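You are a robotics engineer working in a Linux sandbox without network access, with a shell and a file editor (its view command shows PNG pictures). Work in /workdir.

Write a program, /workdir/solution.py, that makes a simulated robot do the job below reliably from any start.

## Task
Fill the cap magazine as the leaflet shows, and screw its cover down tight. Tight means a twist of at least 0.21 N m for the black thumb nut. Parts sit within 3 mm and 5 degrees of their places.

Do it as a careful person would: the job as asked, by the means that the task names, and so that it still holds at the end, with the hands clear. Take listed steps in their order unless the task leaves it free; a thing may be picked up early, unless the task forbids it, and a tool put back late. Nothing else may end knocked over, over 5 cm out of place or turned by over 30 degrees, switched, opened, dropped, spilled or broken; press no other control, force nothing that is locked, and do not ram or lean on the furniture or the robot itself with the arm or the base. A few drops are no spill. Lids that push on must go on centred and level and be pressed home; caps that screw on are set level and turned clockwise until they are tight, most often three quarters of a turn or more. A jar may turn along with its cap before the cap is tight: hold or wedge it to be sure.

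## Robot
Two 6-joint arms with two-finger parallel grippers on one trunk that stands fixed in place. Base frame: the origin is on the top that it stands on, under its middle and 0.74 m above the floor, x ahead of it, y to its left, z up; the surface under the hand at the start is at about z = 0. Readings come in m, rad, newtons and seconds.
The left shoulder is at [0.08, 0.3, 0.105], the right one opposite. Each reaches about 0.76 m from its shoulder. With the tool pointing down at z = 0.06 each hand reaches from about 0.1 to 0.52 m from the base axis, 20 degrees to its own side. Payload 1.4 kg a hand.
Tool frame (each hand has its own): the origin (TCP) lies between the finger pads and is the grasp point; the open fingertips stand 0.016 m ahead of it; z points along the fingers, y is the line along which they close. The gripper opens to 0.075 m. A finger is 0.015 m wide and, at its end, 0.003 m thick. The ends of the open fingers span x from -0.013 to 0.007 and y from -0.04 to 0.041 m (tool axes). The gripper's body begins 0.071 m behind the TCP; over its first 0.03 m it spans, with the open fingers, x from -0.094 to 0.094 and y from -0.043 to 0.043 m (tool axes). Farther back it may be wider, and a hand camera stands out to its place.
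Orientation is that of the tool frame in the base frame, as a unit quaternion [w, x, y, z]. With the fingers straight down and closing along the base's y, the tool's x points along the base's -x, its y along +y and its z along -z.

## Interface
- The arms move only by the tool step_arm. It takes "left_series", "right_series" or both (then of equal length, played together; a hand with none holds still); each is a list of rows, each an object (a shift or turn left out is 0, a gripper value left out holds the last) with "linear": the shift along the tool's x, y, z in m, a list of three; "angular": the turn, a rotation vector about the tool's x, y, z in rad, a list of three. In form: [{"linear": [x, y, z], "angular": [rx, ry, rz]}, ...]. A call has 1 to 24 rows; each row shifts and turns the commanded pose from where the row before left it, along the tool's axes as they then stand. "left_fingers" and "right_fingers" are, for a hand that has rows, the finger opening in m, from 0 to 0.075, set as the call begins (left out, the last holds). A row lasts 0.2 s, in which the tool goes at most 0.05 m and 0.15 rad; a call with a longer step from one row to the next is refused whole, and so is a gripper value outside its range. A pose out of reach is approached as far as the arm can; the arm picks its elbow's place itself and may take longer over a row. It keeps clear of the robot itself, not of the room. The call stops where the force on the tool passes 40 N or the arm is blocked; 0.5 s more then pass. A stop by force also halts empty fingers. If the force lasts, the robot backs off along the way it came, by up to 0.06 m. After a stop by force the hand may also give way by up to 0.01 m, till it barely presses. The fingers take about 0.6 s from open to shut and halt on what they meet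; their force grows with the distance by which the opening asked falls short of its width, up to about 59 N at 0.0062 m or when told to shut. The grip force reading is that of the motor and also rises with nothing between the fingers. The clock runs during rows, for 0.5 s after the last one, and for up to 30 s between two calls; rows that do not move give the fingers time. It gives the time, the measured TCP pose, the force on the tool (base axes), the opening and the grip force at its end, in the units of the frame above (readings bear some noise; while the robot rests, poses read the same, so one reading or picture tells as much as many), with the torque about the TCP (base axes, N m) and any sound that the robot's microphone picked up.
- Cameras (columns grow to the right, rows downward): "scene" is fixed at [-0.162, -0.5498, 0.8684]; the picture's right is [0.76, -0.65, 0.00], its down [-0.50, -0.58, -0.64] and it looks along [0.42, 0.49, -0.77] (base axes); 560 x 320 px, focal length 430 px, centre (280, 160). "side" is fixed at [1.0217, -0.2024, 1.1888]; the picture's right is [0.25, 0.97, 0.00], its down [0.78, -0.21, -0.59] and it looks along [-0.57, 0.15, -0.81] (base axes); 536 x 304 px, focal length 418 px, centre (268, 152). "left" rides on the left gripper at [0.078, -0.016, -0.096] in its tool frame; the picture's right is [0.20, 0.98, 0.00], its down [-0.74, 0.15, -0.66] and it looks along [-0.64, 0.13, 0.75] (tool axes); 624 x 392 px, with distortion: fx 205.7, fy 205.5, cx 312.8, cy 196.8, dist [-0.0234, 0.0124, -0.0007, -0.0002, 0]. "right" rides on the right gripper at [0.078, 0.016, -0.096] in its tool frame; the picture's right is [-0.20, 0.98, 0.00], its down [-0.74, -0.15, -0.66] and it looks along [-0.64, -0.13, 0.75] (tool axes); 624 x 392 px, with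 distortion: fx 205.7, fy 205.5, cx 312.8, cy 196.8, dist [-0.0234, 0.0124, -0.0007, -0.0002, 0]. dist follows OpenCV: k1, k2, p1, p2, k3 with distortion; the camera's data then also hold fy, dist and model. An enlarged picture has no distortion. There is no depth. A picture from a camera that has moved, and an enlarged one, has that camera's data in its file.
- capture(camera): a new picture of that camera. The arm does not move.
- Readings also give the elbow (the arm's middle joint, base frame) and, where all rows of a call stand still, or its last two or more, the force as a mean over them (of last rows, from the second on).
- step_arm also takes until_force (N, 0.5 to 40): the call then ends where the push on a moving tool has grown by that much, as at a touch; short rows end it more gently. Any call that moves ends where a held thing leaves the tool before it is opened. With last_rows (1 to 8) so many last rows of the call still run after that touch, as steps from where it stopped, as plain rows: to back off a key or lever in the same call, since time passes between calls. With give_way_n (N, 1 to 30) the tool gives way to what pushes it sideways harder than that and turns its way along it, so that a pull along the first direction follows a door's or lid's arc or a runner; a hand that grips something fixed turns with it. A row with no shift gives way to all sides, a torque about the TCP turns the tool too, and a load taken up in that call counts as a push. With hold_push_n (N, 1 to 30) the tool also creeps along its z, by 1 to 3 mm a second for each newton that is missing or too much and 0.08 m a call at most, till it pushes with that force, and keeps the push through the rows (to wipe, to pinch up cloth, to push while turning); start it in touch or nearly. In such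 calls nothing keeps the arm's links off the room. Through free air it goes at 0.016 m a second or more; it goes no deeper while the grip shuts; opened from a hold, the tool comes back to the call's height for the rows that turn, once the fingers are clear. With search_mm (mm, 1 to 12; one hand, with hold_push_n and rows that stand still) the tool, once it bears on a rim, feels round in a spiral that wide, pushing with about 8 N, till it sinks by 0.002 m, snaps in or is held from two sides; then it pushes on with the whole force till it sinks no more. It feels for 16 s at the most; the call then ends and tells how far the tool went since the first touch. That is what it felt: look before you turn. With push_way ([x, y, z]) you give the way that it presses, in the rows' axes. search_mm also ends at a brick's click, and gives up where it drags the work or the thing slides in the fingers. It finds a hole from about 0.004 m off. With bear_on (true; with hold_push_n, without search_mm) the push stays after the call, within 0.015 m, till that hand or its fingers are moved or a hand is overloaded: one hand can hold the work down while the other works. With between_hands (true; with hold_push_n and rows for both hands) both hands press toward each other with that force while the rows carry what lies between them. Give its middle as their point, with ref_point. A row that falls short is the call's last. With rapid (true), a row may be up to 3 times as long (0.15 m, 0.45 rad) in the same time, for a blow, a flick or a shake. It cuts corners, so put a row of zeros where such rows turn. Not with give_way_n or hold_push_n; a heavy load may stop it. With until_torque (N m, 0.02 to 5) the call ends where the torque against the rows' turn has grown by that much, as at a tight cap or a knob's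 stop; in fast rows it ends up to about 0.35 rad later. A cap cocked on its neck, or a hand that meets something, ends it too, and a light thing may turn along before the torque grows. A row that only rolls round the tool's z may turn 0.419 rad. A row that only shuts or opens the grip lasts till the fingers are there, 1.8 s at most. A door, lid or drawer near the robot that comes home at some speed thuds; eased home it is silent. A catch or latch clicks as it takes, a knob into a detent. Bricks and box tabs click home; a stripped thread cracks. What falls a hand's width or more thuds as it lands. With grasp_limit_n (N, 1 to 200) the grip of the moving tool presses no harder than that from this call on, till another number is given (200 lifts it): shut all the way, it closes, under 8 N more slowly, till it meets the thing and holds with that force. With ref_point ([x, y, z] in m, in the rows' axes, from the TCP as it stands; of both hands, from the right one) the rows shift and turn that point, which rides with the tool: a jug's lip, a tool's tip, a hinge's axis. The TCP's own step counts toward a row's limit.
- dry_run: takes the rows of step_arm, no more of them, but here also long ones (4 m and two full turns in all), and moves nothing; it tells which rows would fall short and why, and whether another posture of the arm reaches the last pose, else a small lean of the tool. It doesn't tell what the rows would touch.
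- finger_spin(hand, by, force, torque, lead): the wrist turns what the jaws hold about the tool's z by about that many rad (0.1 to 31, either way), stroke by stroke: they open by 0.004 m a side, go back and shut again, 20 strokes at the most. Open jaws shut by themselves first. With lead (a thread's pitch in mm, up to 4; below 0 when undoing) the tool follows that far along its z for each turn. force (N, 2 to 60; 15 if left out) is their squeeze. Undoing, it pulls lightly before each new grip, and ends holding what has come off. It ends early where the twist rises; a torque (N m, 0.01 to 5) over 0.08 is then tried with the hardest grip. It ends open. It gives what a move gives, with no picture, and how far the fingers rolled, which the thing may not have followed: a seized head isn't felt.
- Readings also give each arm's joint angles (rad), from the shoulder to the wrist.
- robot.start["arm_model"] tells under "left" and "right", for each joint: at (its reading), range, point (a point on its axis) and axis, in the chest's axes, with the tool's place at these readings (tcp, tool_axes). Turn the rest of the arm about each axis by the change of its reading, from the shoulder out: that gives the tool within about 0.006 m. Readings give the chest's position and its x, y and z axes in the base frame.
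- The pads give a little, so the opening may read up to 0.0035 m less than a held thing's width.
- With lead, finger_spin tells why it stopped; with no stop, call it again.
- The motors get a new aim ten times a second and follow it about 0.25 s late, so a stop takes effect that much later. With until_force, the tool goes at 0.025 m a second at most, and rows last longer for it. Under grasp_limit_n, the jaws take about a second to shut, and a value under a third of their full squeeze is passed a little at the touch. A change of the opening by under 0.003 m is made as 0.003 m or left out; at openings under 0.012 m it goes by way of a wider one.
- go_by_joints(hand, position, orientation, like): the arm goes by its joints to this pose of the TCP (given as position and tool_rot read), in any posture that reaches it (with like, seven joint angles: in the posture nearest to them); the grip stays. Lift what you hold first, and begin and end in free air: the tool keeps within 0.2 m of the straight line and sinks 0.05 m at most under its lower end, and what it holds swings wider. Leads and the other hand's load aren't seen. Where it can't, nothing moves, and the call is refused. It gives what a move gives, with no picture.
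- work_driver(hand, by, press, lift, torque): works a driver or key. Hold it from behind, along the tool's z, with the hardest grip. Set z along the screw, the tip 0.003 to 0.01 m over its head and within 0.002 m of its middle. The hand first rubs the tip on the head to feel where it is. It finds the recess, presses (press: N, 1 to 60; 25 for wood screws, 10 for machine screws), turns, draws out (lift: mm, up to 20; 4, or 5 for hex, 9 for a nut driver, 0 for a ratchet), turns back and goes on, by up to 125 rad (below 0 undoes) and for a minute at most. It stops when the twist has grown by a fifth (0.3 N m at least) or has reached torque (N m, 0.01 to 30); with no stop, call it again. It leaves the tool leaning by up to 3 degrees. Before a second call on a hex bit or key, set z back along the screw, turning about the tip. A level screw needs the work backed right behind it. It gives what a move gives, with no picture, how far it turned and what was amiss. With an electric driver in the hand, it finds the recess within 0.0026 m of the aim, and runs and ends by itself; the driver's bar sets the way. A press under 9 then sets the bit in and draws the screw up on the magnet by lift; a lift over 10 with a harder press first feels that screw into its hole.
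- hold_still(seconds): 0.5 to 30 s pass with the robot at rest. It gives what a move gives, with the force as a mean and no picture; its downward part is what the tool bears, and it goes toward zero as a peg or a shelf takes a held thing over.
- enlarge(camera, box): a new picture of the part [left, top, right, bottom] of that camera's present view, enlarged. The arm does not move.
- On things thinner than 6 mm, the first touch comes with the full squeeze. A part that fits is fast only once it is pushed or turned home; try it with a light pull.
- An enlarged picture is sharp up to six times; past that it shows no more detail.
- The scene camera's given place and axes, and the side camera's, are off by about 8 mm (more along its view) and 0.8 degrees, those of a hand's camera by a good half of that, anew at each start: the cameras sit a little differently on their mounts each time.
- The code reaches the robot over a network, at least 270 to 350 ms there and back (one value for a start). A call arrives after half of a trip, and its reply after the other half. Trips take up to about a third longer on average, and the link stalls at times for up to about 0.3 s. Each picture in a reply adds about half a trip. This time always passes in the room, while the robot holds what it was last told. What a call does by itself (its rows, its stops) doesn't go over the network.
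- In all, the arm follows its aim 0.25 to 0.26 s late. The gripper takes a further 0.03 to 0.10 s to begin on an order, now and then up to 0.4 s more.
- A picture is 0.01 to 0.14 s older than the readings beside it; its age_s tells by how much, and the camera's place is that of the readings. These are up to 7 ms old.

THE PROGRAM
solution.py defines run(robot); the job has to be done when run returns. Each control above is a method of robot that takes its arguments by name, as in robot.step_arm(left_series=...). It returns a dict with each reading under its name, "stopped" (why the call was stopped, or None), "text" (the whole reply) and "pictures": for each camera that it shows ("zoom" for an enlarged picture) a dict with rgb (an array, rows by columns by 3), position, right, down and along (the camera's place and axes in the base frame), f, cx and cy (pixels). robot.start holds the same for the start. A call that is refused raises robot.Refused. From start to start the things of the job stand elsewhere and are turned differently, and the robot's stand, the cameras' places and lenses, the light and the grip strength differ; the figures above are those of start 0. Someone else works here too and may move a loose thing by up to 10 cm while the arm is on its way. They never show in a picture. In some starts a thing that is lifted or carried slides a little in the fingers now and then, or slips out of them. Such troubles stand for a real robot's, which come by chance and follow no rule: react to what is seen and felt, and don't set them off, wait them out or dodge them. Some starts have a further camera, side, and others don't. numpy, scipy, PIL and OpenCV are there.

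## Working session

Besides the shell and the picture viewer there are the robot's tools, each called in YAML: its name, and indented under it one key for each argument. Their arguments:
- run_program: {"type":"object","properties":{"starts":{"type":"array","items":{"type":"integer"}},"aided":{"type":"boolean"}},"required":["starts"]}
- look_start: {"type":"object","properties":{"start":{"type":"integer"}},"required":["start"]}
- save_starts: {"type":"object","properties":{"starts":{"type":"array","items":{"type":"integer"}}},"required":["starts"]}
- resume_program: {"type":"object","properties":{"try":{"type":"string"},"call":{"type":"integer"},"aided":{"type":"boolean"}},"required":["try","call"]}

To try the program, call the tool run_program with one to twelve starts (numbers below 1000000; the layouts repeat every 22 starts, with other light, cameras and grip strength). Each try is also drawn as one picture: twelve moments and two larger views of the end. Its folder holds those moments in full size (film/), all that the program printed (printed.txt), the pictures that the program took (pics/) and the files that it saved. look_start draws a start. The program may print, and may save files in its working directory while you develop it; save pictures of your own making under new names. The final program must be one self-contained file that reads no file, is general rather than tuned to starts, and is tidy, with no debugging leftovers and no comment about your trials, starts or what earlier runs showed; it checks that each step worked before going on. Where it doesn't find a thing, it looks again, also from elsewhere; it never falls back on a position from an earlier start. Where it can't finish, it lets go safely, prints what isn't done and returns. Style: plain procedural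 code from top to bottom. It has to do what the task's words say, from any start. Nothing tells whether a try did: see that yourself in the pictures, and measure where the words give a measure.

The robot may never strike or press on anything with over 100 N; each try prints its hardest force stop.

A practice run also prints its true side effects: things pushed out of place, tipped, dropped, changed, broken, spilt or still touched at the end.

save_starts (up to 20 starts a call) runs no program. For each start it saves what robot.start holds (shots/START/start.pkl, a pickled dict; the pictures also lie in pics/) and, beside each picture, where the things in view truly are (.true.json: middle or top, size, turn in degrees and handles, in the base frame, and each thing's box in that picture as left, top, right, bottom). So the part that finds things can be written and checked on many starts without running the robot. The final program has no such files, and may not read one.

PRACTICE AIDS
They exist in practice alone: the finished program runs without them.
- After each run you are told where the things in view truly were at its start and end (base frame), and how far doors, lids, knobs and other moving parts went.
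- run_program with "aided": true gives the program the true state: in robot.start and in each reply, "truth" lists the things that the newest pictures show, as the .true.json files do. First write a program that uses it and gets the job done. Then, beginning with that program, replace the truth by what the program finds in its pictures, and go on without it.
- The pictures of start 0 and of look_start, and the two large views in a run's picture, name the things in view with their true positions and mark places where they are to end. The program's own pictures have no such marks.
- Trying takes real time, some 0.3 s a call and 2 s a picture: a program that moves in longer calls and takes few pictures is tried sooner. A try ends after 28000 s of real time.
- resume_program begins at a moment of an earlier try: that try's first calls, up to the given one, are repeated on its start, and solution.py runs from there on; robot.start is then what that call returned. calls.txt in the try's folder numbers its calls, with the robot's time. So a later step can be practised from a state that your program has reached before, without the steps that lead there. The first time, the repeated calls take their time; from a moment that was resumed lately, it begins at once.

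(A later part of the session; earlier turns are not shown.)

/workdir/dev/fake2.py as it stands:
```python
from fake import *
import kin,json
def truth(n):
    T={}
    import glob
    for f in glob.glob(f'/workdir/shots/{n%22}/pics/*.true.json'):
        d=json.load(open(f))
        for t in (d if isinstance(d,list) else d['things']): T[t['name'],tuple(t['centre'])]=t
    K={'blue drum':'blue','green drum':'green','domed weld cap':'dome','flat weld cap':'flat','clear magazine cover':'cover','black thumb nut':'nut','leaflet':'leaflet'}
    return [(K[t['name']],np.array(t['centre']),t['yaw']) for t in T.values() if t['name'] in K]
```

View /tmp/a.png

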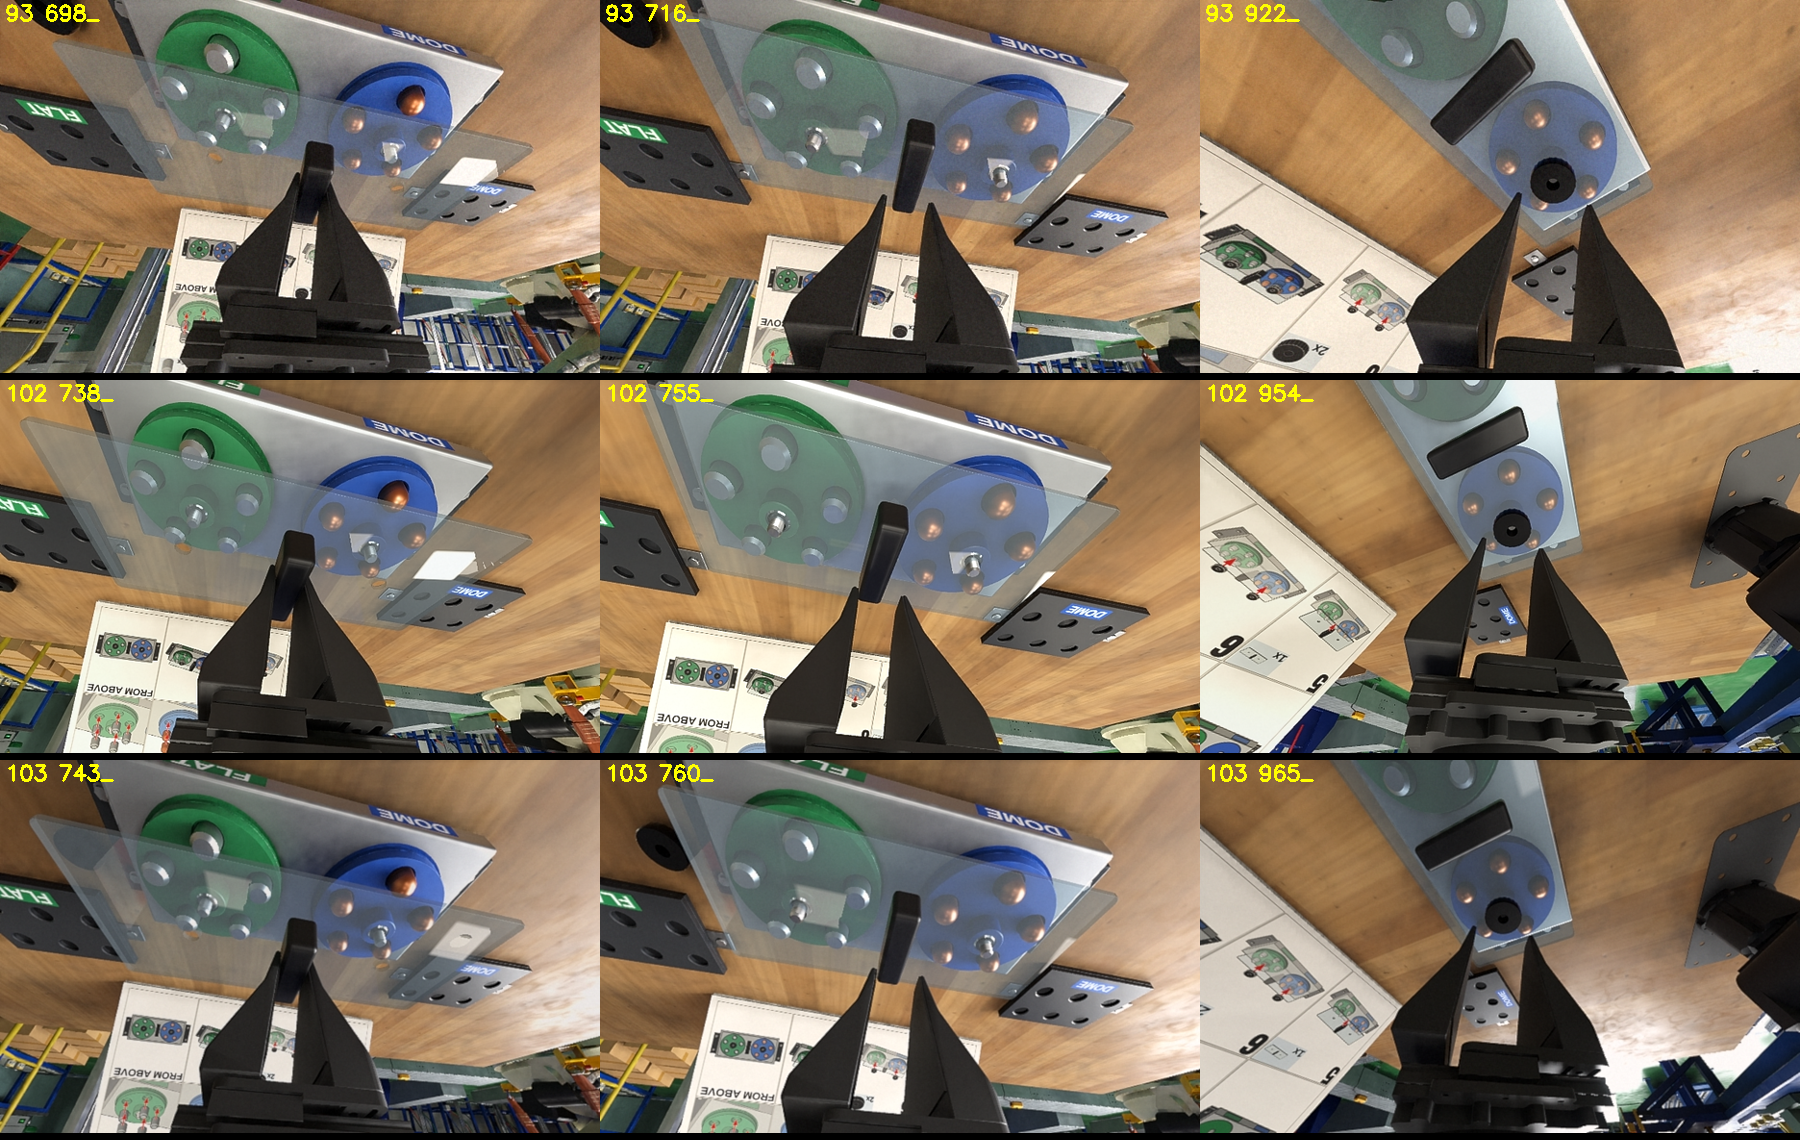

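View /tmp/b.png

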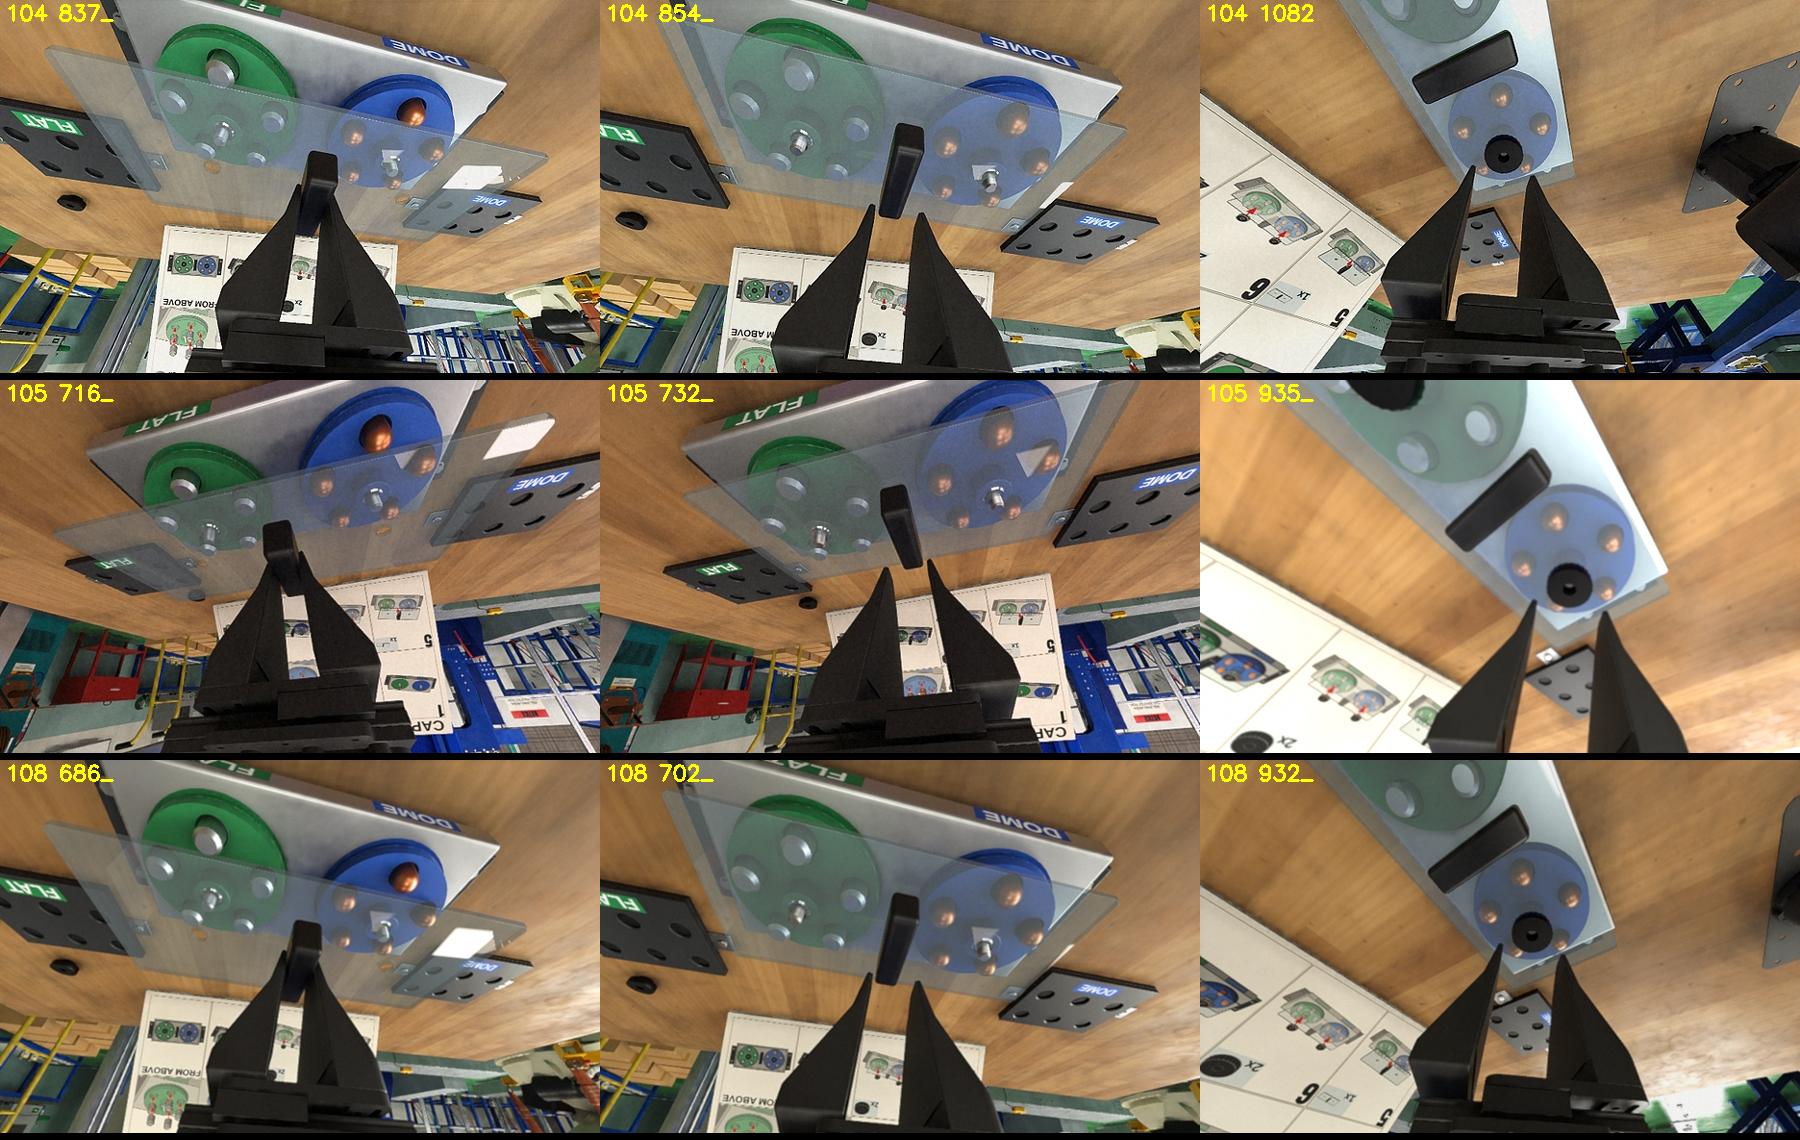

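```bash
cd /workdir && for s in 88 89 92 93 94 100 102 103 104 105 107 108; do echo -n "$s: "; python3 - $s <<'EOF'
import sys,glob,os,json
s=sys.argv[1]
L=[l.split() for l in open(f'runs/034_start{s}/calls.txt') if l[0].isdigit()]
caps=[(int(l[0]),float(l[1])) for l in L if l[3]=='capture']
groups=[]
for c,t in caps:
    if groups and t-groups[-1][-1][1]<40: groups[-1].append((c,t))
    else: groups.append([(c,t)])
print([(g[0][0],round(g[0][1]),round(g[-1][1]),len(g)) for g in groups], {tuple(l[3:]) for l in L})
EOF
done; cat runs/034_start88/printed.txt | head -5
```

```text
88: [(4, 6, 203, 26)] {('step_arm',), ('enlarge',), ('capture',)}
89: [(4, 6, 200, 26)] {('capture',), ('enlarge',), ('step_arm',)}
92: [(4, 7, 230, 25), (280, 292, 292, 1)] {('enlarge',), ('step_arm',), ('capture',)}
93: [(4, 6, 212, 25)] {('enlarge',), ('step_arm',), ('capture',)}
94: [(4, 6, 195, 25), (343, 333, 333, 1)] {('step_arm',), ('capture',), ('enlarge',)}
100: [(4, 7, 208, 28), (288, 278, 278, 1)] {('step_arm',), ('capture',), ('enlarge',)}
102: [(4, 6, 234, 25)] {('capture',), ('step_arm',), ('enlarge',)}
103: [(4, 6, 206, 25)] {('step_arm',), ('enlarge',), ('capture',)}
104: [(4, 6, 343, 41)] {('enlarge',), ('step_arm',), ('capture',)}
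105: [(4, 6, 242, 27)] {('step_arm',), ('capture',), ('enlarge',)}
107: [(4, 6, 231, 26), (828, 1065, 1065, 1)] {('step_arm',), ('capture',), ('enlarge',)}
108: [(4, 6, 214, 25), (404, 423, 423, 1)] {('capture',), ('step_arm',), ('enlarge',)}
The magazine is filled and its cover is screwed down tight.
```

```bash
cd /workdir && cat > /tmp/w.py <<'EOF'
import glob,json,cv2,sys,numpy as np,os
rows=[]
for s in ['92','94','100','107','108']:
    fs=sorted(glob.glob(f'runs/034_start{s}/pics/*.png'),key=lambda f:int(os.path.basename(f).split('_')[0]))
    k=max(i for i,f in enumerate(fs) if 'zoom' not in f)
    row=[]
    for f in fs[k-4:k+3]:
        im=cv2.imread(f); q=min(270/im.shape[1],230/im.shape[0]); im=cv2.resize(im,None,fx=q,fy=q,interpolation=cv2.INTER_AREA)
        t=np.zeros((230,270,3),np.uint8); t[:im.shape[0],:im.shape[1]]=im
        cv2.putText(t,f'{s} {os.path.basename(f)[:-4]}',(5,16),0,0.5,(0,255,255),1); row.append(t)
    rows.append(np.hstack(row))
cv2.imwrite('/tmp/a.png',np.vstack(rows))
EOF
python3 /tmp/w.py; for s in 88 100 104; do python3 - $s <<'EOF'
import sys
s=sys.argv[1]
L=[l.split() for l in open(f'runs/034_start{s}/calls.txt') if l[0].isdigit()]
z=[(int(l[0]),float(l[1])) for l in L if l[3]!='step_arm']
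print(s,[(a[0],b[0],round(a[1]),round(b[1])) for a,b in zip(z,z[1:]) if b[0]-a[0]>25])
EOF
done
```

```text
88 [(981, 1097, 1058, 1306), (1174, 1290, 1429, 1680)]
100 [(1086, 1182, 1262, 1475), (1203, 1331, 1504, 1766)]
104 [(823, 908, 889, 1084), (958, 1018, 1157, 1326)]
```

View /tmp/a.png

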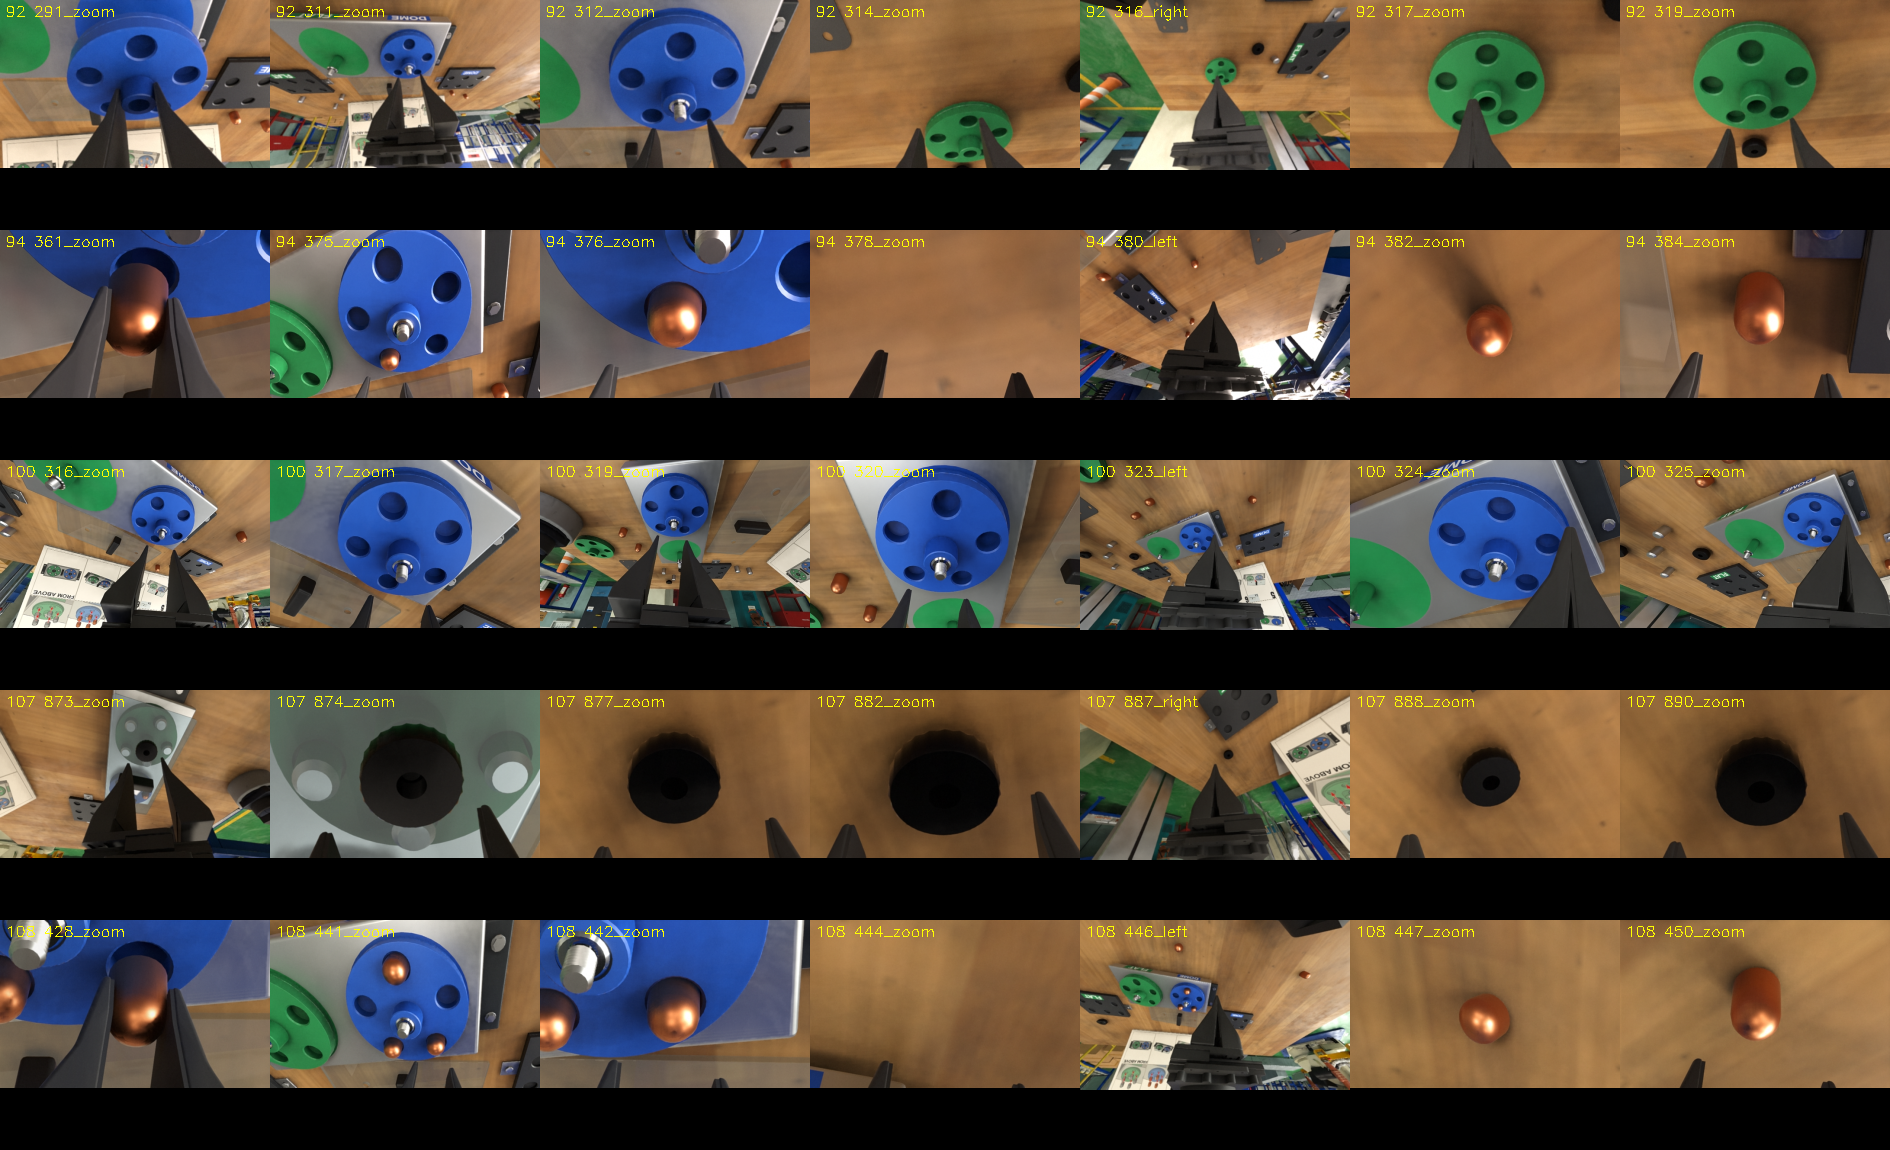

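```bash
cd /workdir && cat > /tmp/w.py <<'EOF'
import glob,json,cv2,sys,numpy as np,os
s,a,b,out=sys.argv[1],int(sys.argv[2]),int(sys.argv[3]),sys.argv[4]
fs=sorted(glob.glob(f'runs/034_start{s}/pics/*.png'),key=lambda f:int(os.path.basename(f).split('_')[0]))
fs=[f for f in fs if a<=int(os.path.basename(f).split('_')[0])<=b]
print(len(fs))
T=[]
for f in fs:
    t=cv2.resize(cv2.imread(f),(120,75),interpolation=cv2.INTER_AREA)
    cv2.putText(t,os.path.basename(f).split('_')[0],(2,11),0,0.4,(0,255,255),1); T.append(t)
while len(T)%16: T.append(np.zeros_like(T[0]))
cv2.imwrite(out,np.vstack([np.hstack(T[i:i+16]) for i in range(0,len(T),16)]))
EOF
python3 /tmp/w.py 88 270 2000 /tmp/a.png; python3 /tmp/w.py 100 270 2000 /tmp/b.png
```

```text
241
255
```

View /tmp/a.png

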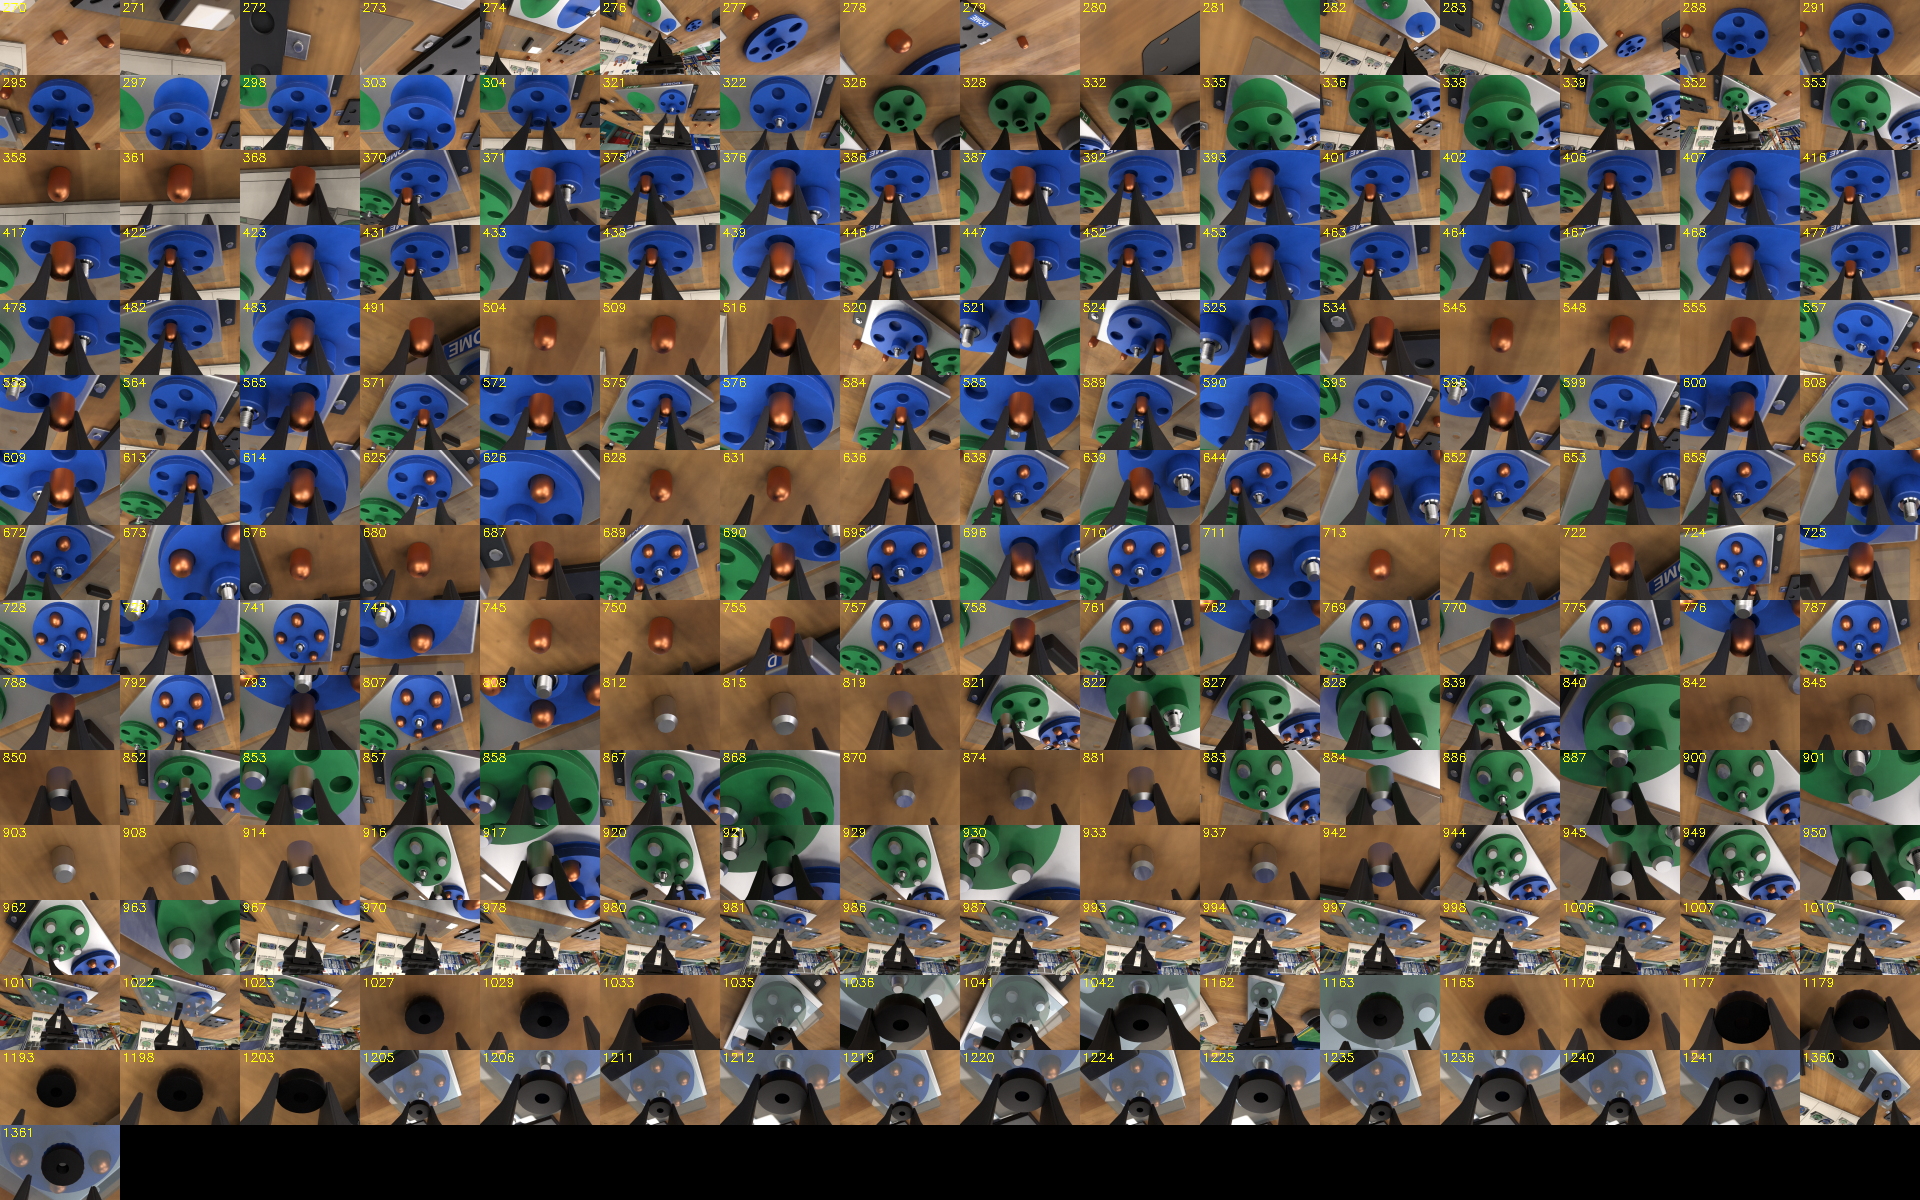

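View /tmp/b.png

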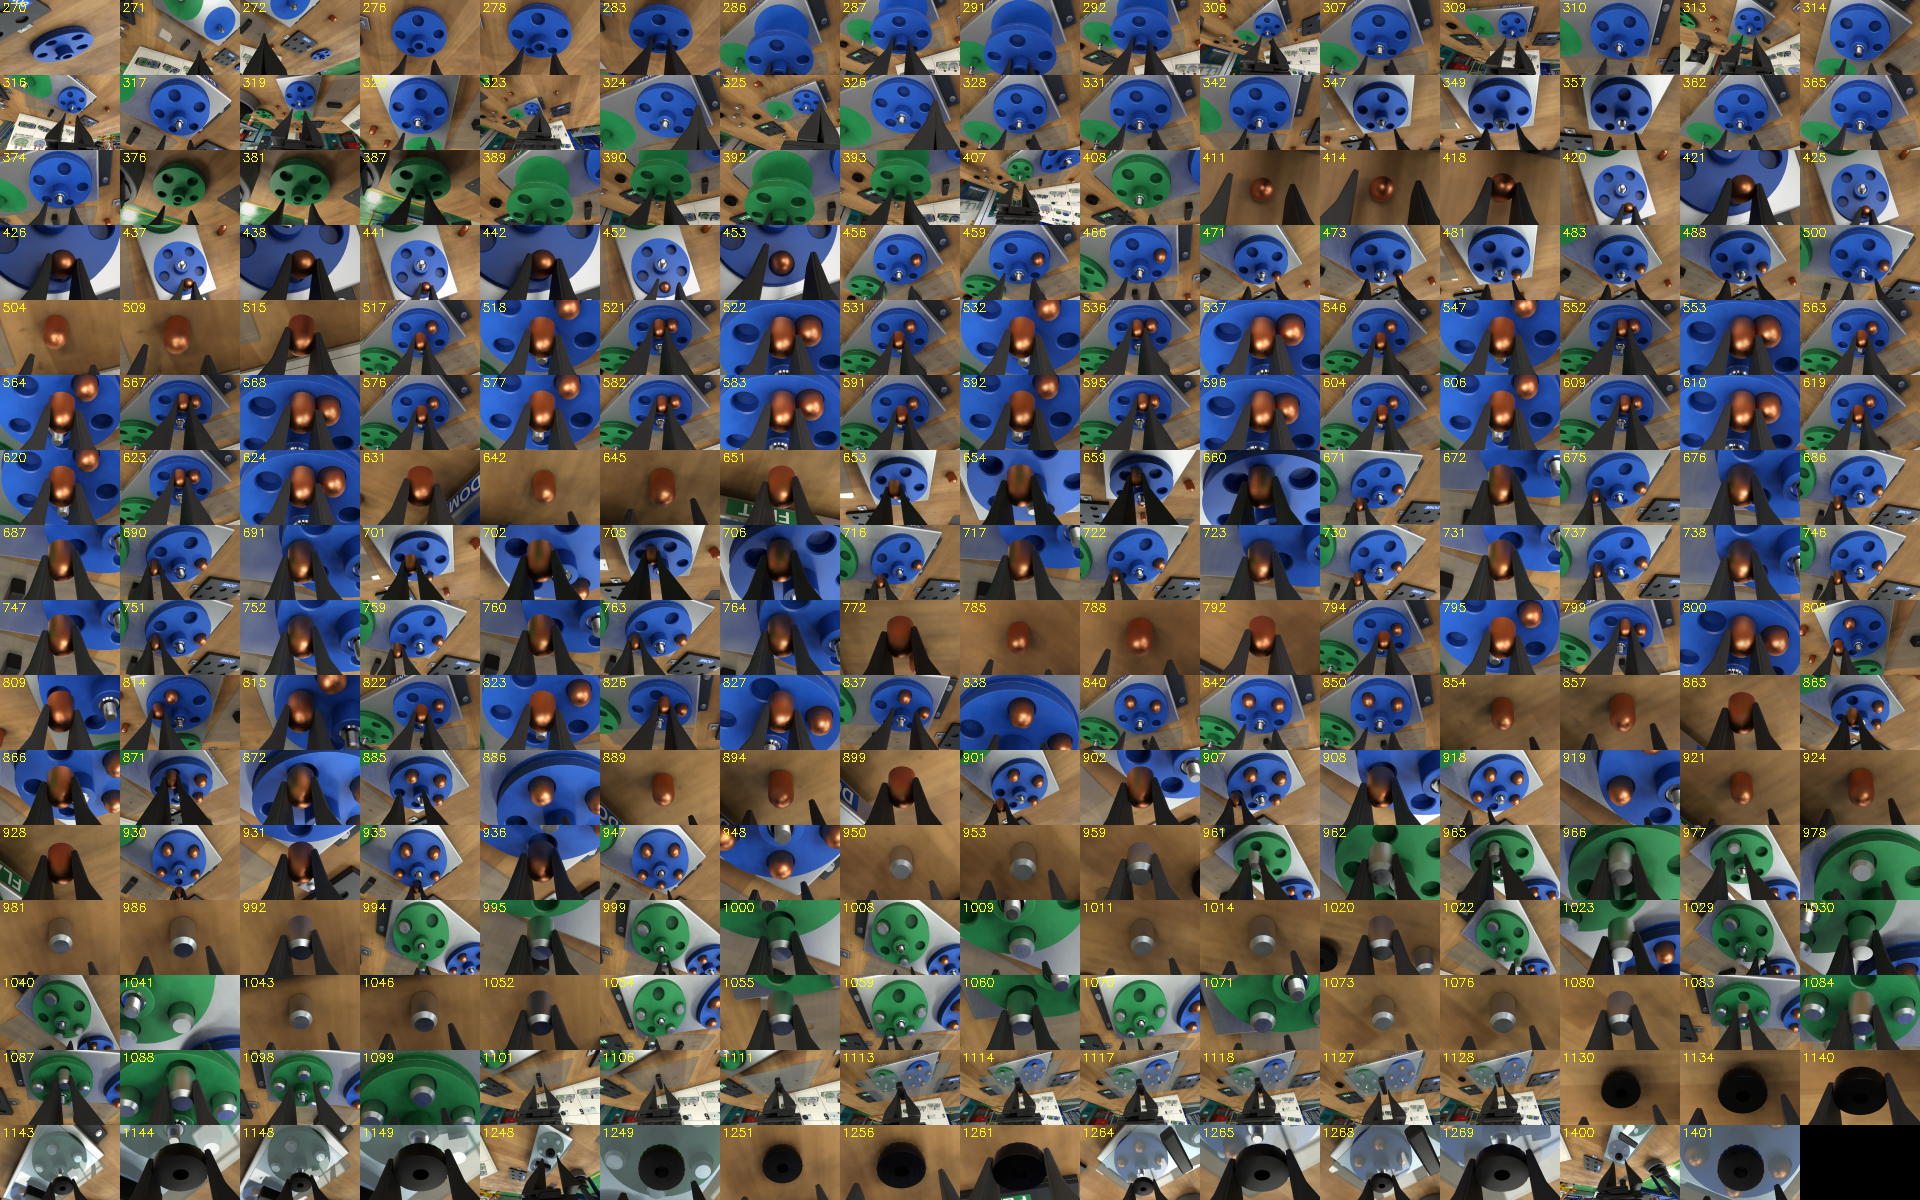

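```bash
cd /workdir && cat > /tmp/x.py <<'EOF'
import glob,cv2,sys,numpy as np
T=[]
for a in sys.argv[1:]:
    s,n=a.split(':'); f=glob.glob(f'runs/034_start{s}/pics/{n}_*.png')[0]
    t=cv2.resize(cv2.imread(f),(600,377)); cv2.putText(t,a,(4,20),0,0.7,(0,255,255),2); T.append(t)
while len(T)%3: T.append(np.zeros_like(T[0]))
cv2.imwrite('/tmp/a.png',np.vstack([np.hstack(T[i:i+3]) for i in range(0,len(T),3)]))
EOF
python3 /tmp/x.py 88:370 88:375 88:376 88:613 88:614 88:626 100:521 100:522 100:310; cat dev/drops.py | head -60; cat dev/wrap.py | head -120
```

```text
import sys;sys.path.insert(0,'/workdir/dev')
import wrap;wrap.trace(moves=False)
from wrap import *
rng=np.random.default_rng(START);_travel=main.travel;count=[0]
def travel(job,arm,goal,*a,**k):
    if arm.load is None or hasattr(arm.load,'tried') or count[0]>=4: return _travel(job,arm,goal,*a,**k)
    arm.load.tried=True
    corners=route(job,arm,goal,0.015)
    if corners is None or rng.random()>(.2 if arm.load.kind in CAPS else .45) or lean(load_pose(arm))>.3: return _travel(job,arm,goal,*a,**k)
    Q=np.vstack([a+np.outer(eased(int(max(stretch(a,b)/.025,norm(b-a)/.08))+2),b-a) for a,b in zip(corners,corners[1:])]);poses=list(tool_at(arm.hand,Q))
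    send(job,arm,poses[:1+int(rng.random()**1.5*len(poses))]);count[0]+=1
    log('INJECT False',arm.load.kind,load_pose(arm)[:3,3]);set_fingers(job,arm,arm.opening+.015);set_fingers(job,arm,0.)
    return False
if 1000<=START<2000: main.travel=travel
def run(robot):
  guarded(main.run,Proxy(robot))
"""dev helpers: call counting, logging, checkpoints"""
import sys,os,pickle,time,re
sys.path.insert(0,'/workdir/dev')
os.environ.setdefault('OMP_NUM_THREADS','1')
import main
from main import *
import vis
from fake2 import truth
cv2.setNumThreads(1)
np.set_printoptions(precision=3,suppress=True,linewidth=200)
START=int(re.findall(r'start(\d+)',os.getcwd())[-1]) if 'start' in os.getcwd() else 0
_out=[None]
def log(*a):
    if _out[0] is None: _out[0]=open('out.txt','w')
    print(f'[{Proxy.n} {Proxy.t:.0f}]',*a,file=_out[0],flush=True)
class Proxy:
    n=0;t=0;last=None
    def __init__(s,r): s.r=r;s.start=r.start;s.Refused=r.Refused
    def __getattr__(s,name):
        f=getattr(s.r,name)
        def g(**k):
            Proxy.n+=1
            r=f(**k);Proxy.t=r.get('t',Proxy.t)
            if r.get('stopped'): log('STOP',name,r['stopped'])
            for key in r:
                if 'out of reach' in key: log('REACH',key,r[key])
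                if 'sound' in key.lower() or 'heard' in key.lower(): log('SOUND',key,r[key])
            return r
        return g
def checkpoint(job,name):
    keep=job.robot,job.overviews,job.reply
    job.robot=None;job.overviews=[{k:v for k,v in p.items() if k!='edges'} for p in job.overviews] if name=='survey' else []
    job.reply={k:v for k,v in job.reply.items() if k!='pictures'}
    pickle.dump((job,Proxy.n),open(f'ck_{name}.pkl','wb'));job.robot,job.overviews,job.reply=keep
    log('CHECKPOINT',name,Proxy.n)
def restore(robot,path):
    job,n=pickle.load(open(path,'rb'));job.robot=robot and Proxy(robot);Proxy.n=n
    for t in job.things+[s.thing for s in job.sightings if s.thing is not None]:
        for k in('holder','seat','fallen'): t.__dict__.setdefault(k,None)
    for k,v in dict(variety=0.,slack_nuts=0,missed=[]).items(): job.__dict__.setdefault(k,v)
    for a in job.arms: a.__dict__.setdefault('balked',[])
    job.missed=[t for t in job.missed if hasattr(t,'kind')]
    return job
def mm(v): return np.round(np.asarray(v)*1e3,1)
def report(job):
    T=truth(START);offs=[]
    for t in job.things:
        c=[x for x in T if x[0]==t.kind and t.kind!='leaflet']
        if c: x=min(c,key=lambda x:norm(x[1][:2]-t.pose[:2,3]));offs.append((t,t.pose[:2,3]-x[1][:2]))
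    m=np.median([o for _,o in offs],0)
    return f'common {mm(m)} '+'; '.join(f"{t.kind} {mm(norm(o-m)):.0f}/{sum(s.thing is t for s in job.sightings)}" for t,o in offs)+' | '+str({k:len(of_kind(job,k))-n for k,n in NEEDED.items() if len(of_kind(job,k))!=n})
def overlay(pic,kind,pose,col=(255,0,255)):
    im=pic['rgb'].copy()
    for u,v in showing(pic,MODELS[kind],pose)[1]: cv2.circle(im,(int(round(u)),int(round(v))),0,col,-1)
    return im
IMS=[];REC=[]
def rec(pic,**k):
    os.makedirs('rec',exist_ok=True);p={a:b for a,b in pic.items() if a!='edges'}
    p['rgb']=cv2.imencode('.png',p['rgb'])[1];p['free']=cv2.imencode('.png',p['free'].astype(np.uint8))[1]
    pickle.dump(dict(k,n=Proxy.n,pic=p),open(f'rec/{Proxy.n:05d}.pkl','wb'))
def load_rec(f):
    r=pickle.load(open(f,'rb'));p=r['pic'];p['rgb']=cv2.imdecode(p['rgb'],-1);p['free']=cv2.imdecode(p['free'],-1).astype(np.float32);return r
def tag(im,text,size=(400,250)):
    h,w=im.shape[:2];k=min(size[0]/w,size[1]/h);im=cv2.resize(im,None,fx=k,fy=k,interpolation=cv2.INTER_AREA)
    cv2.putText(im,text,(2,12),0,.45,(255,255,0),1);return im
def over(pic,model,pose,text):
    im=pic['rgb'].copy();im[pic['free']<.5]=(im[pic['free']<.5]*.8+(0,0,40)).astype(np.uint8)
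    for u,v in showing(pic,model,pose)[1]: cv2.circle(im,(int(round(u)),int(round(v))),1,(255,0,255),-1)
    os.makedirs('ov',exist_ok=True);cv2.imwrite(f'ov/{Proxy.n:05d}.jpg',tag(im,f'{Proxy.n} {text}')[...,::-1])
QUIET=[False]
def trace(fits=True,moves=True):
    def wrapf(name,after):
        f=getattr(main,name)
        def g(*a,**k):
            r=f(*a,**k);after(r,*a,**k);return r
        setattr(main,name,g);globals()[name]=g
    last={}
    wrapf('close_up',lambda r,*a,**k:last.update(pic=r))
    wrapf('model_of',lambda r,job,kind,pose:last.update(kind=kind))
    def m(r,pic,model,pose,reach,turns):
        if not QUIET[0]: log(f'  match {last.get("kind")} share {r[2]:.2f} d',mm(gap(pose,r[0])))
        if fits: over(pic,model,r[0],f'{r[2]:.2f}');rec(pic,what='match',model=model if len(model)<0 else len(model),guess=pose,pose=r[0],share=r[2],kind=last.get('kind'),reach=reach,turns=turns)
    wrapf('match',m)
    wrapf('best_fit',lambda r,*a,**k:last.update(share=max(r[2],0),prior=a[4] if len(a)>4 else None))
    def l(r,job,arm):
        P=arm.load.pose;log(f"  load {arm.load.kind} ok={r} share {last['share']:.2f} p",mm(P[:3,3]),'up',P[:3,2],'open',mm(arm.opening))
        if fits: over(last['pic'],MODELS[arm.load.kind],P,f"load {last['share']:.2f}");rec(last['pic'],what='load',kind=arm.load.kind,pose=P,guess=last['prior'],share=last['share'])
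    wrapf('sight_load',l)
    if moves:
        wrapf('shift_to',lambda r,job,arm,M,*a,**k:log('    shift',r,mm(gap(tool_pose(arm),M)),'F',job.reply[arm.hand+'_force']))
    def ph(job,arm,goal,**kw):
        f=main.shift_to;tr=[]
        def g(*a,**k):
            r=f(*a,**k);tr.append(str(mm(gap(goal,load_pose(arm))[:3]))+f" {job.reply[arm.hand+'_force'][2]:.0f}N");return r
        main.shift_to=g
        try: return _ph(job,arm,goal,**kw)
        finally: main.shift_to=f;log('   steps',re.sub(r' +',' ',' '.join(tr)))
    _ph=main.push_home;main.push_home=ph
    if moves: wrapf('best_plan',lambda p,job,t,*a:log('plan',t.kind,t.pose[:2,3],None if p is None else (p.arm.hand,round(float(p.score),2),round(np.degrees(np.pi-lean(p.grip))))))
    wrapf('settle',lambda r,job,arm,M,*a:r or log('  settle FAILED',mm(gap(tool_pose(arm),M))))
    wrapf('seen_in_seat',lambda r,job,arm,p:r or log('  seen_in_seat False',p.kind))
    wrapf('travel',lambda r,job,arm,*a,**k:r or log('  travel FAILED',arm.hand,a))
    wrapf('pick',lambda r,job,p:log('pick',p.thing.kind,r,'open',mm(p.arm.opening),p.arm.hand,round(float(p.score),2),round(np.degrees(np.pi-lean(p.grip))),p.thing.pose[:2,3]))
    wrapf('push_home',lambda r,job,arm,goal,**k:log('push_home',r,mm(gap(goal,load_pose(arm))),'F',job.reply[arm.hand+'_force']))
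    wrapf('line_up',lambda r,job,arm,*a:log('line_up',None if r is None else mm(gap(r,load_pose(arm)))))
    wrapf('check_seated',lambda r,job,arm,kind,*a:log('SEATED',kind,r))
    wrapf('catch_thread',lambda r,job,arm,goal:log('catch_thread',r,mm(gap(goal,load_pose(arm))[:3]),'F',job.reply[arm.hand+'_force']))
    wrapf('follow',lambda r,job,arm,T,**k:(k and not r or len(T)==6) and log('    follow',r,len(T),'z',mm(tool_pose(arm)[:3,3]-T[-1][:3,3]),'F',job.reply[arm.hand+'_force'],'T',job.reply[arm.hand+'_wrist_torque'],'q6',round(arm.q[5],3),'grip',job.reply[arm.hand+'_gripper_force']))
    wrapf('wind_up',lambda r,job,arm,*a:log('wind_up',round(r,3),'idle',a[-1]))
    wrapf('grasp',lambda r,job,p:p.thing.loose or log('TRUE_UP',r,p.thing.kind,askew(job,p.thing)))
    wrapf('screw_down',lambda r,*a:log('screw_down',r))
    wrapf('set_down',lambda r,job,arm,spot:log('SET DOWN',spot[:2,3],round(np.degrees(lean(spot))),arm.load is None))
    wrapf('find_again',lambda r,job,kind,p:log('FIND AGAIN',kind,p,'lacking',lacking(job,kind),[t.pose[:2,3] for t in of_kind(job,kind,True)]))
    wrapf('relay_plan',lambda r,job,t,g:log('RELAY',t.kind,t.pose[:2,3],r and (r.goal[:2,3],r.score)))
    def inf(r,job,arm,kind,guess,*a):
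        log('  fallen',kind,'guess',middle_of(kind,guess),'->',None if r is None else (middle_of(kind,r),round(np.degrees(lean(r)))),'share',round(last.get('fshare',-1),2))
        if last.get('pic') is not None: over(last['pic'],MODELS[kind],last['fpose'],f"fallen {last['fshare']:.2f}");rec(last['pic'],what='fallen',kind=kind,guess=guess,pose=r)
    wrapf('match_fallen',lambda r,*a:last.update(fpose=r[0],fshare=r[1]))
    wrapf('inspect_fallen',inf)
    wrapf('tipping_plan',lambda r,job,t,*a:log('TIPPING',t.kind,t.pose[:3,3],t.pose[:3,2],r and (r.arm.hand,round(np.degrees(np.pi-lean(t.pose@r.grip))),round(r.grip[2,1],2),round(r.score,2))))
```

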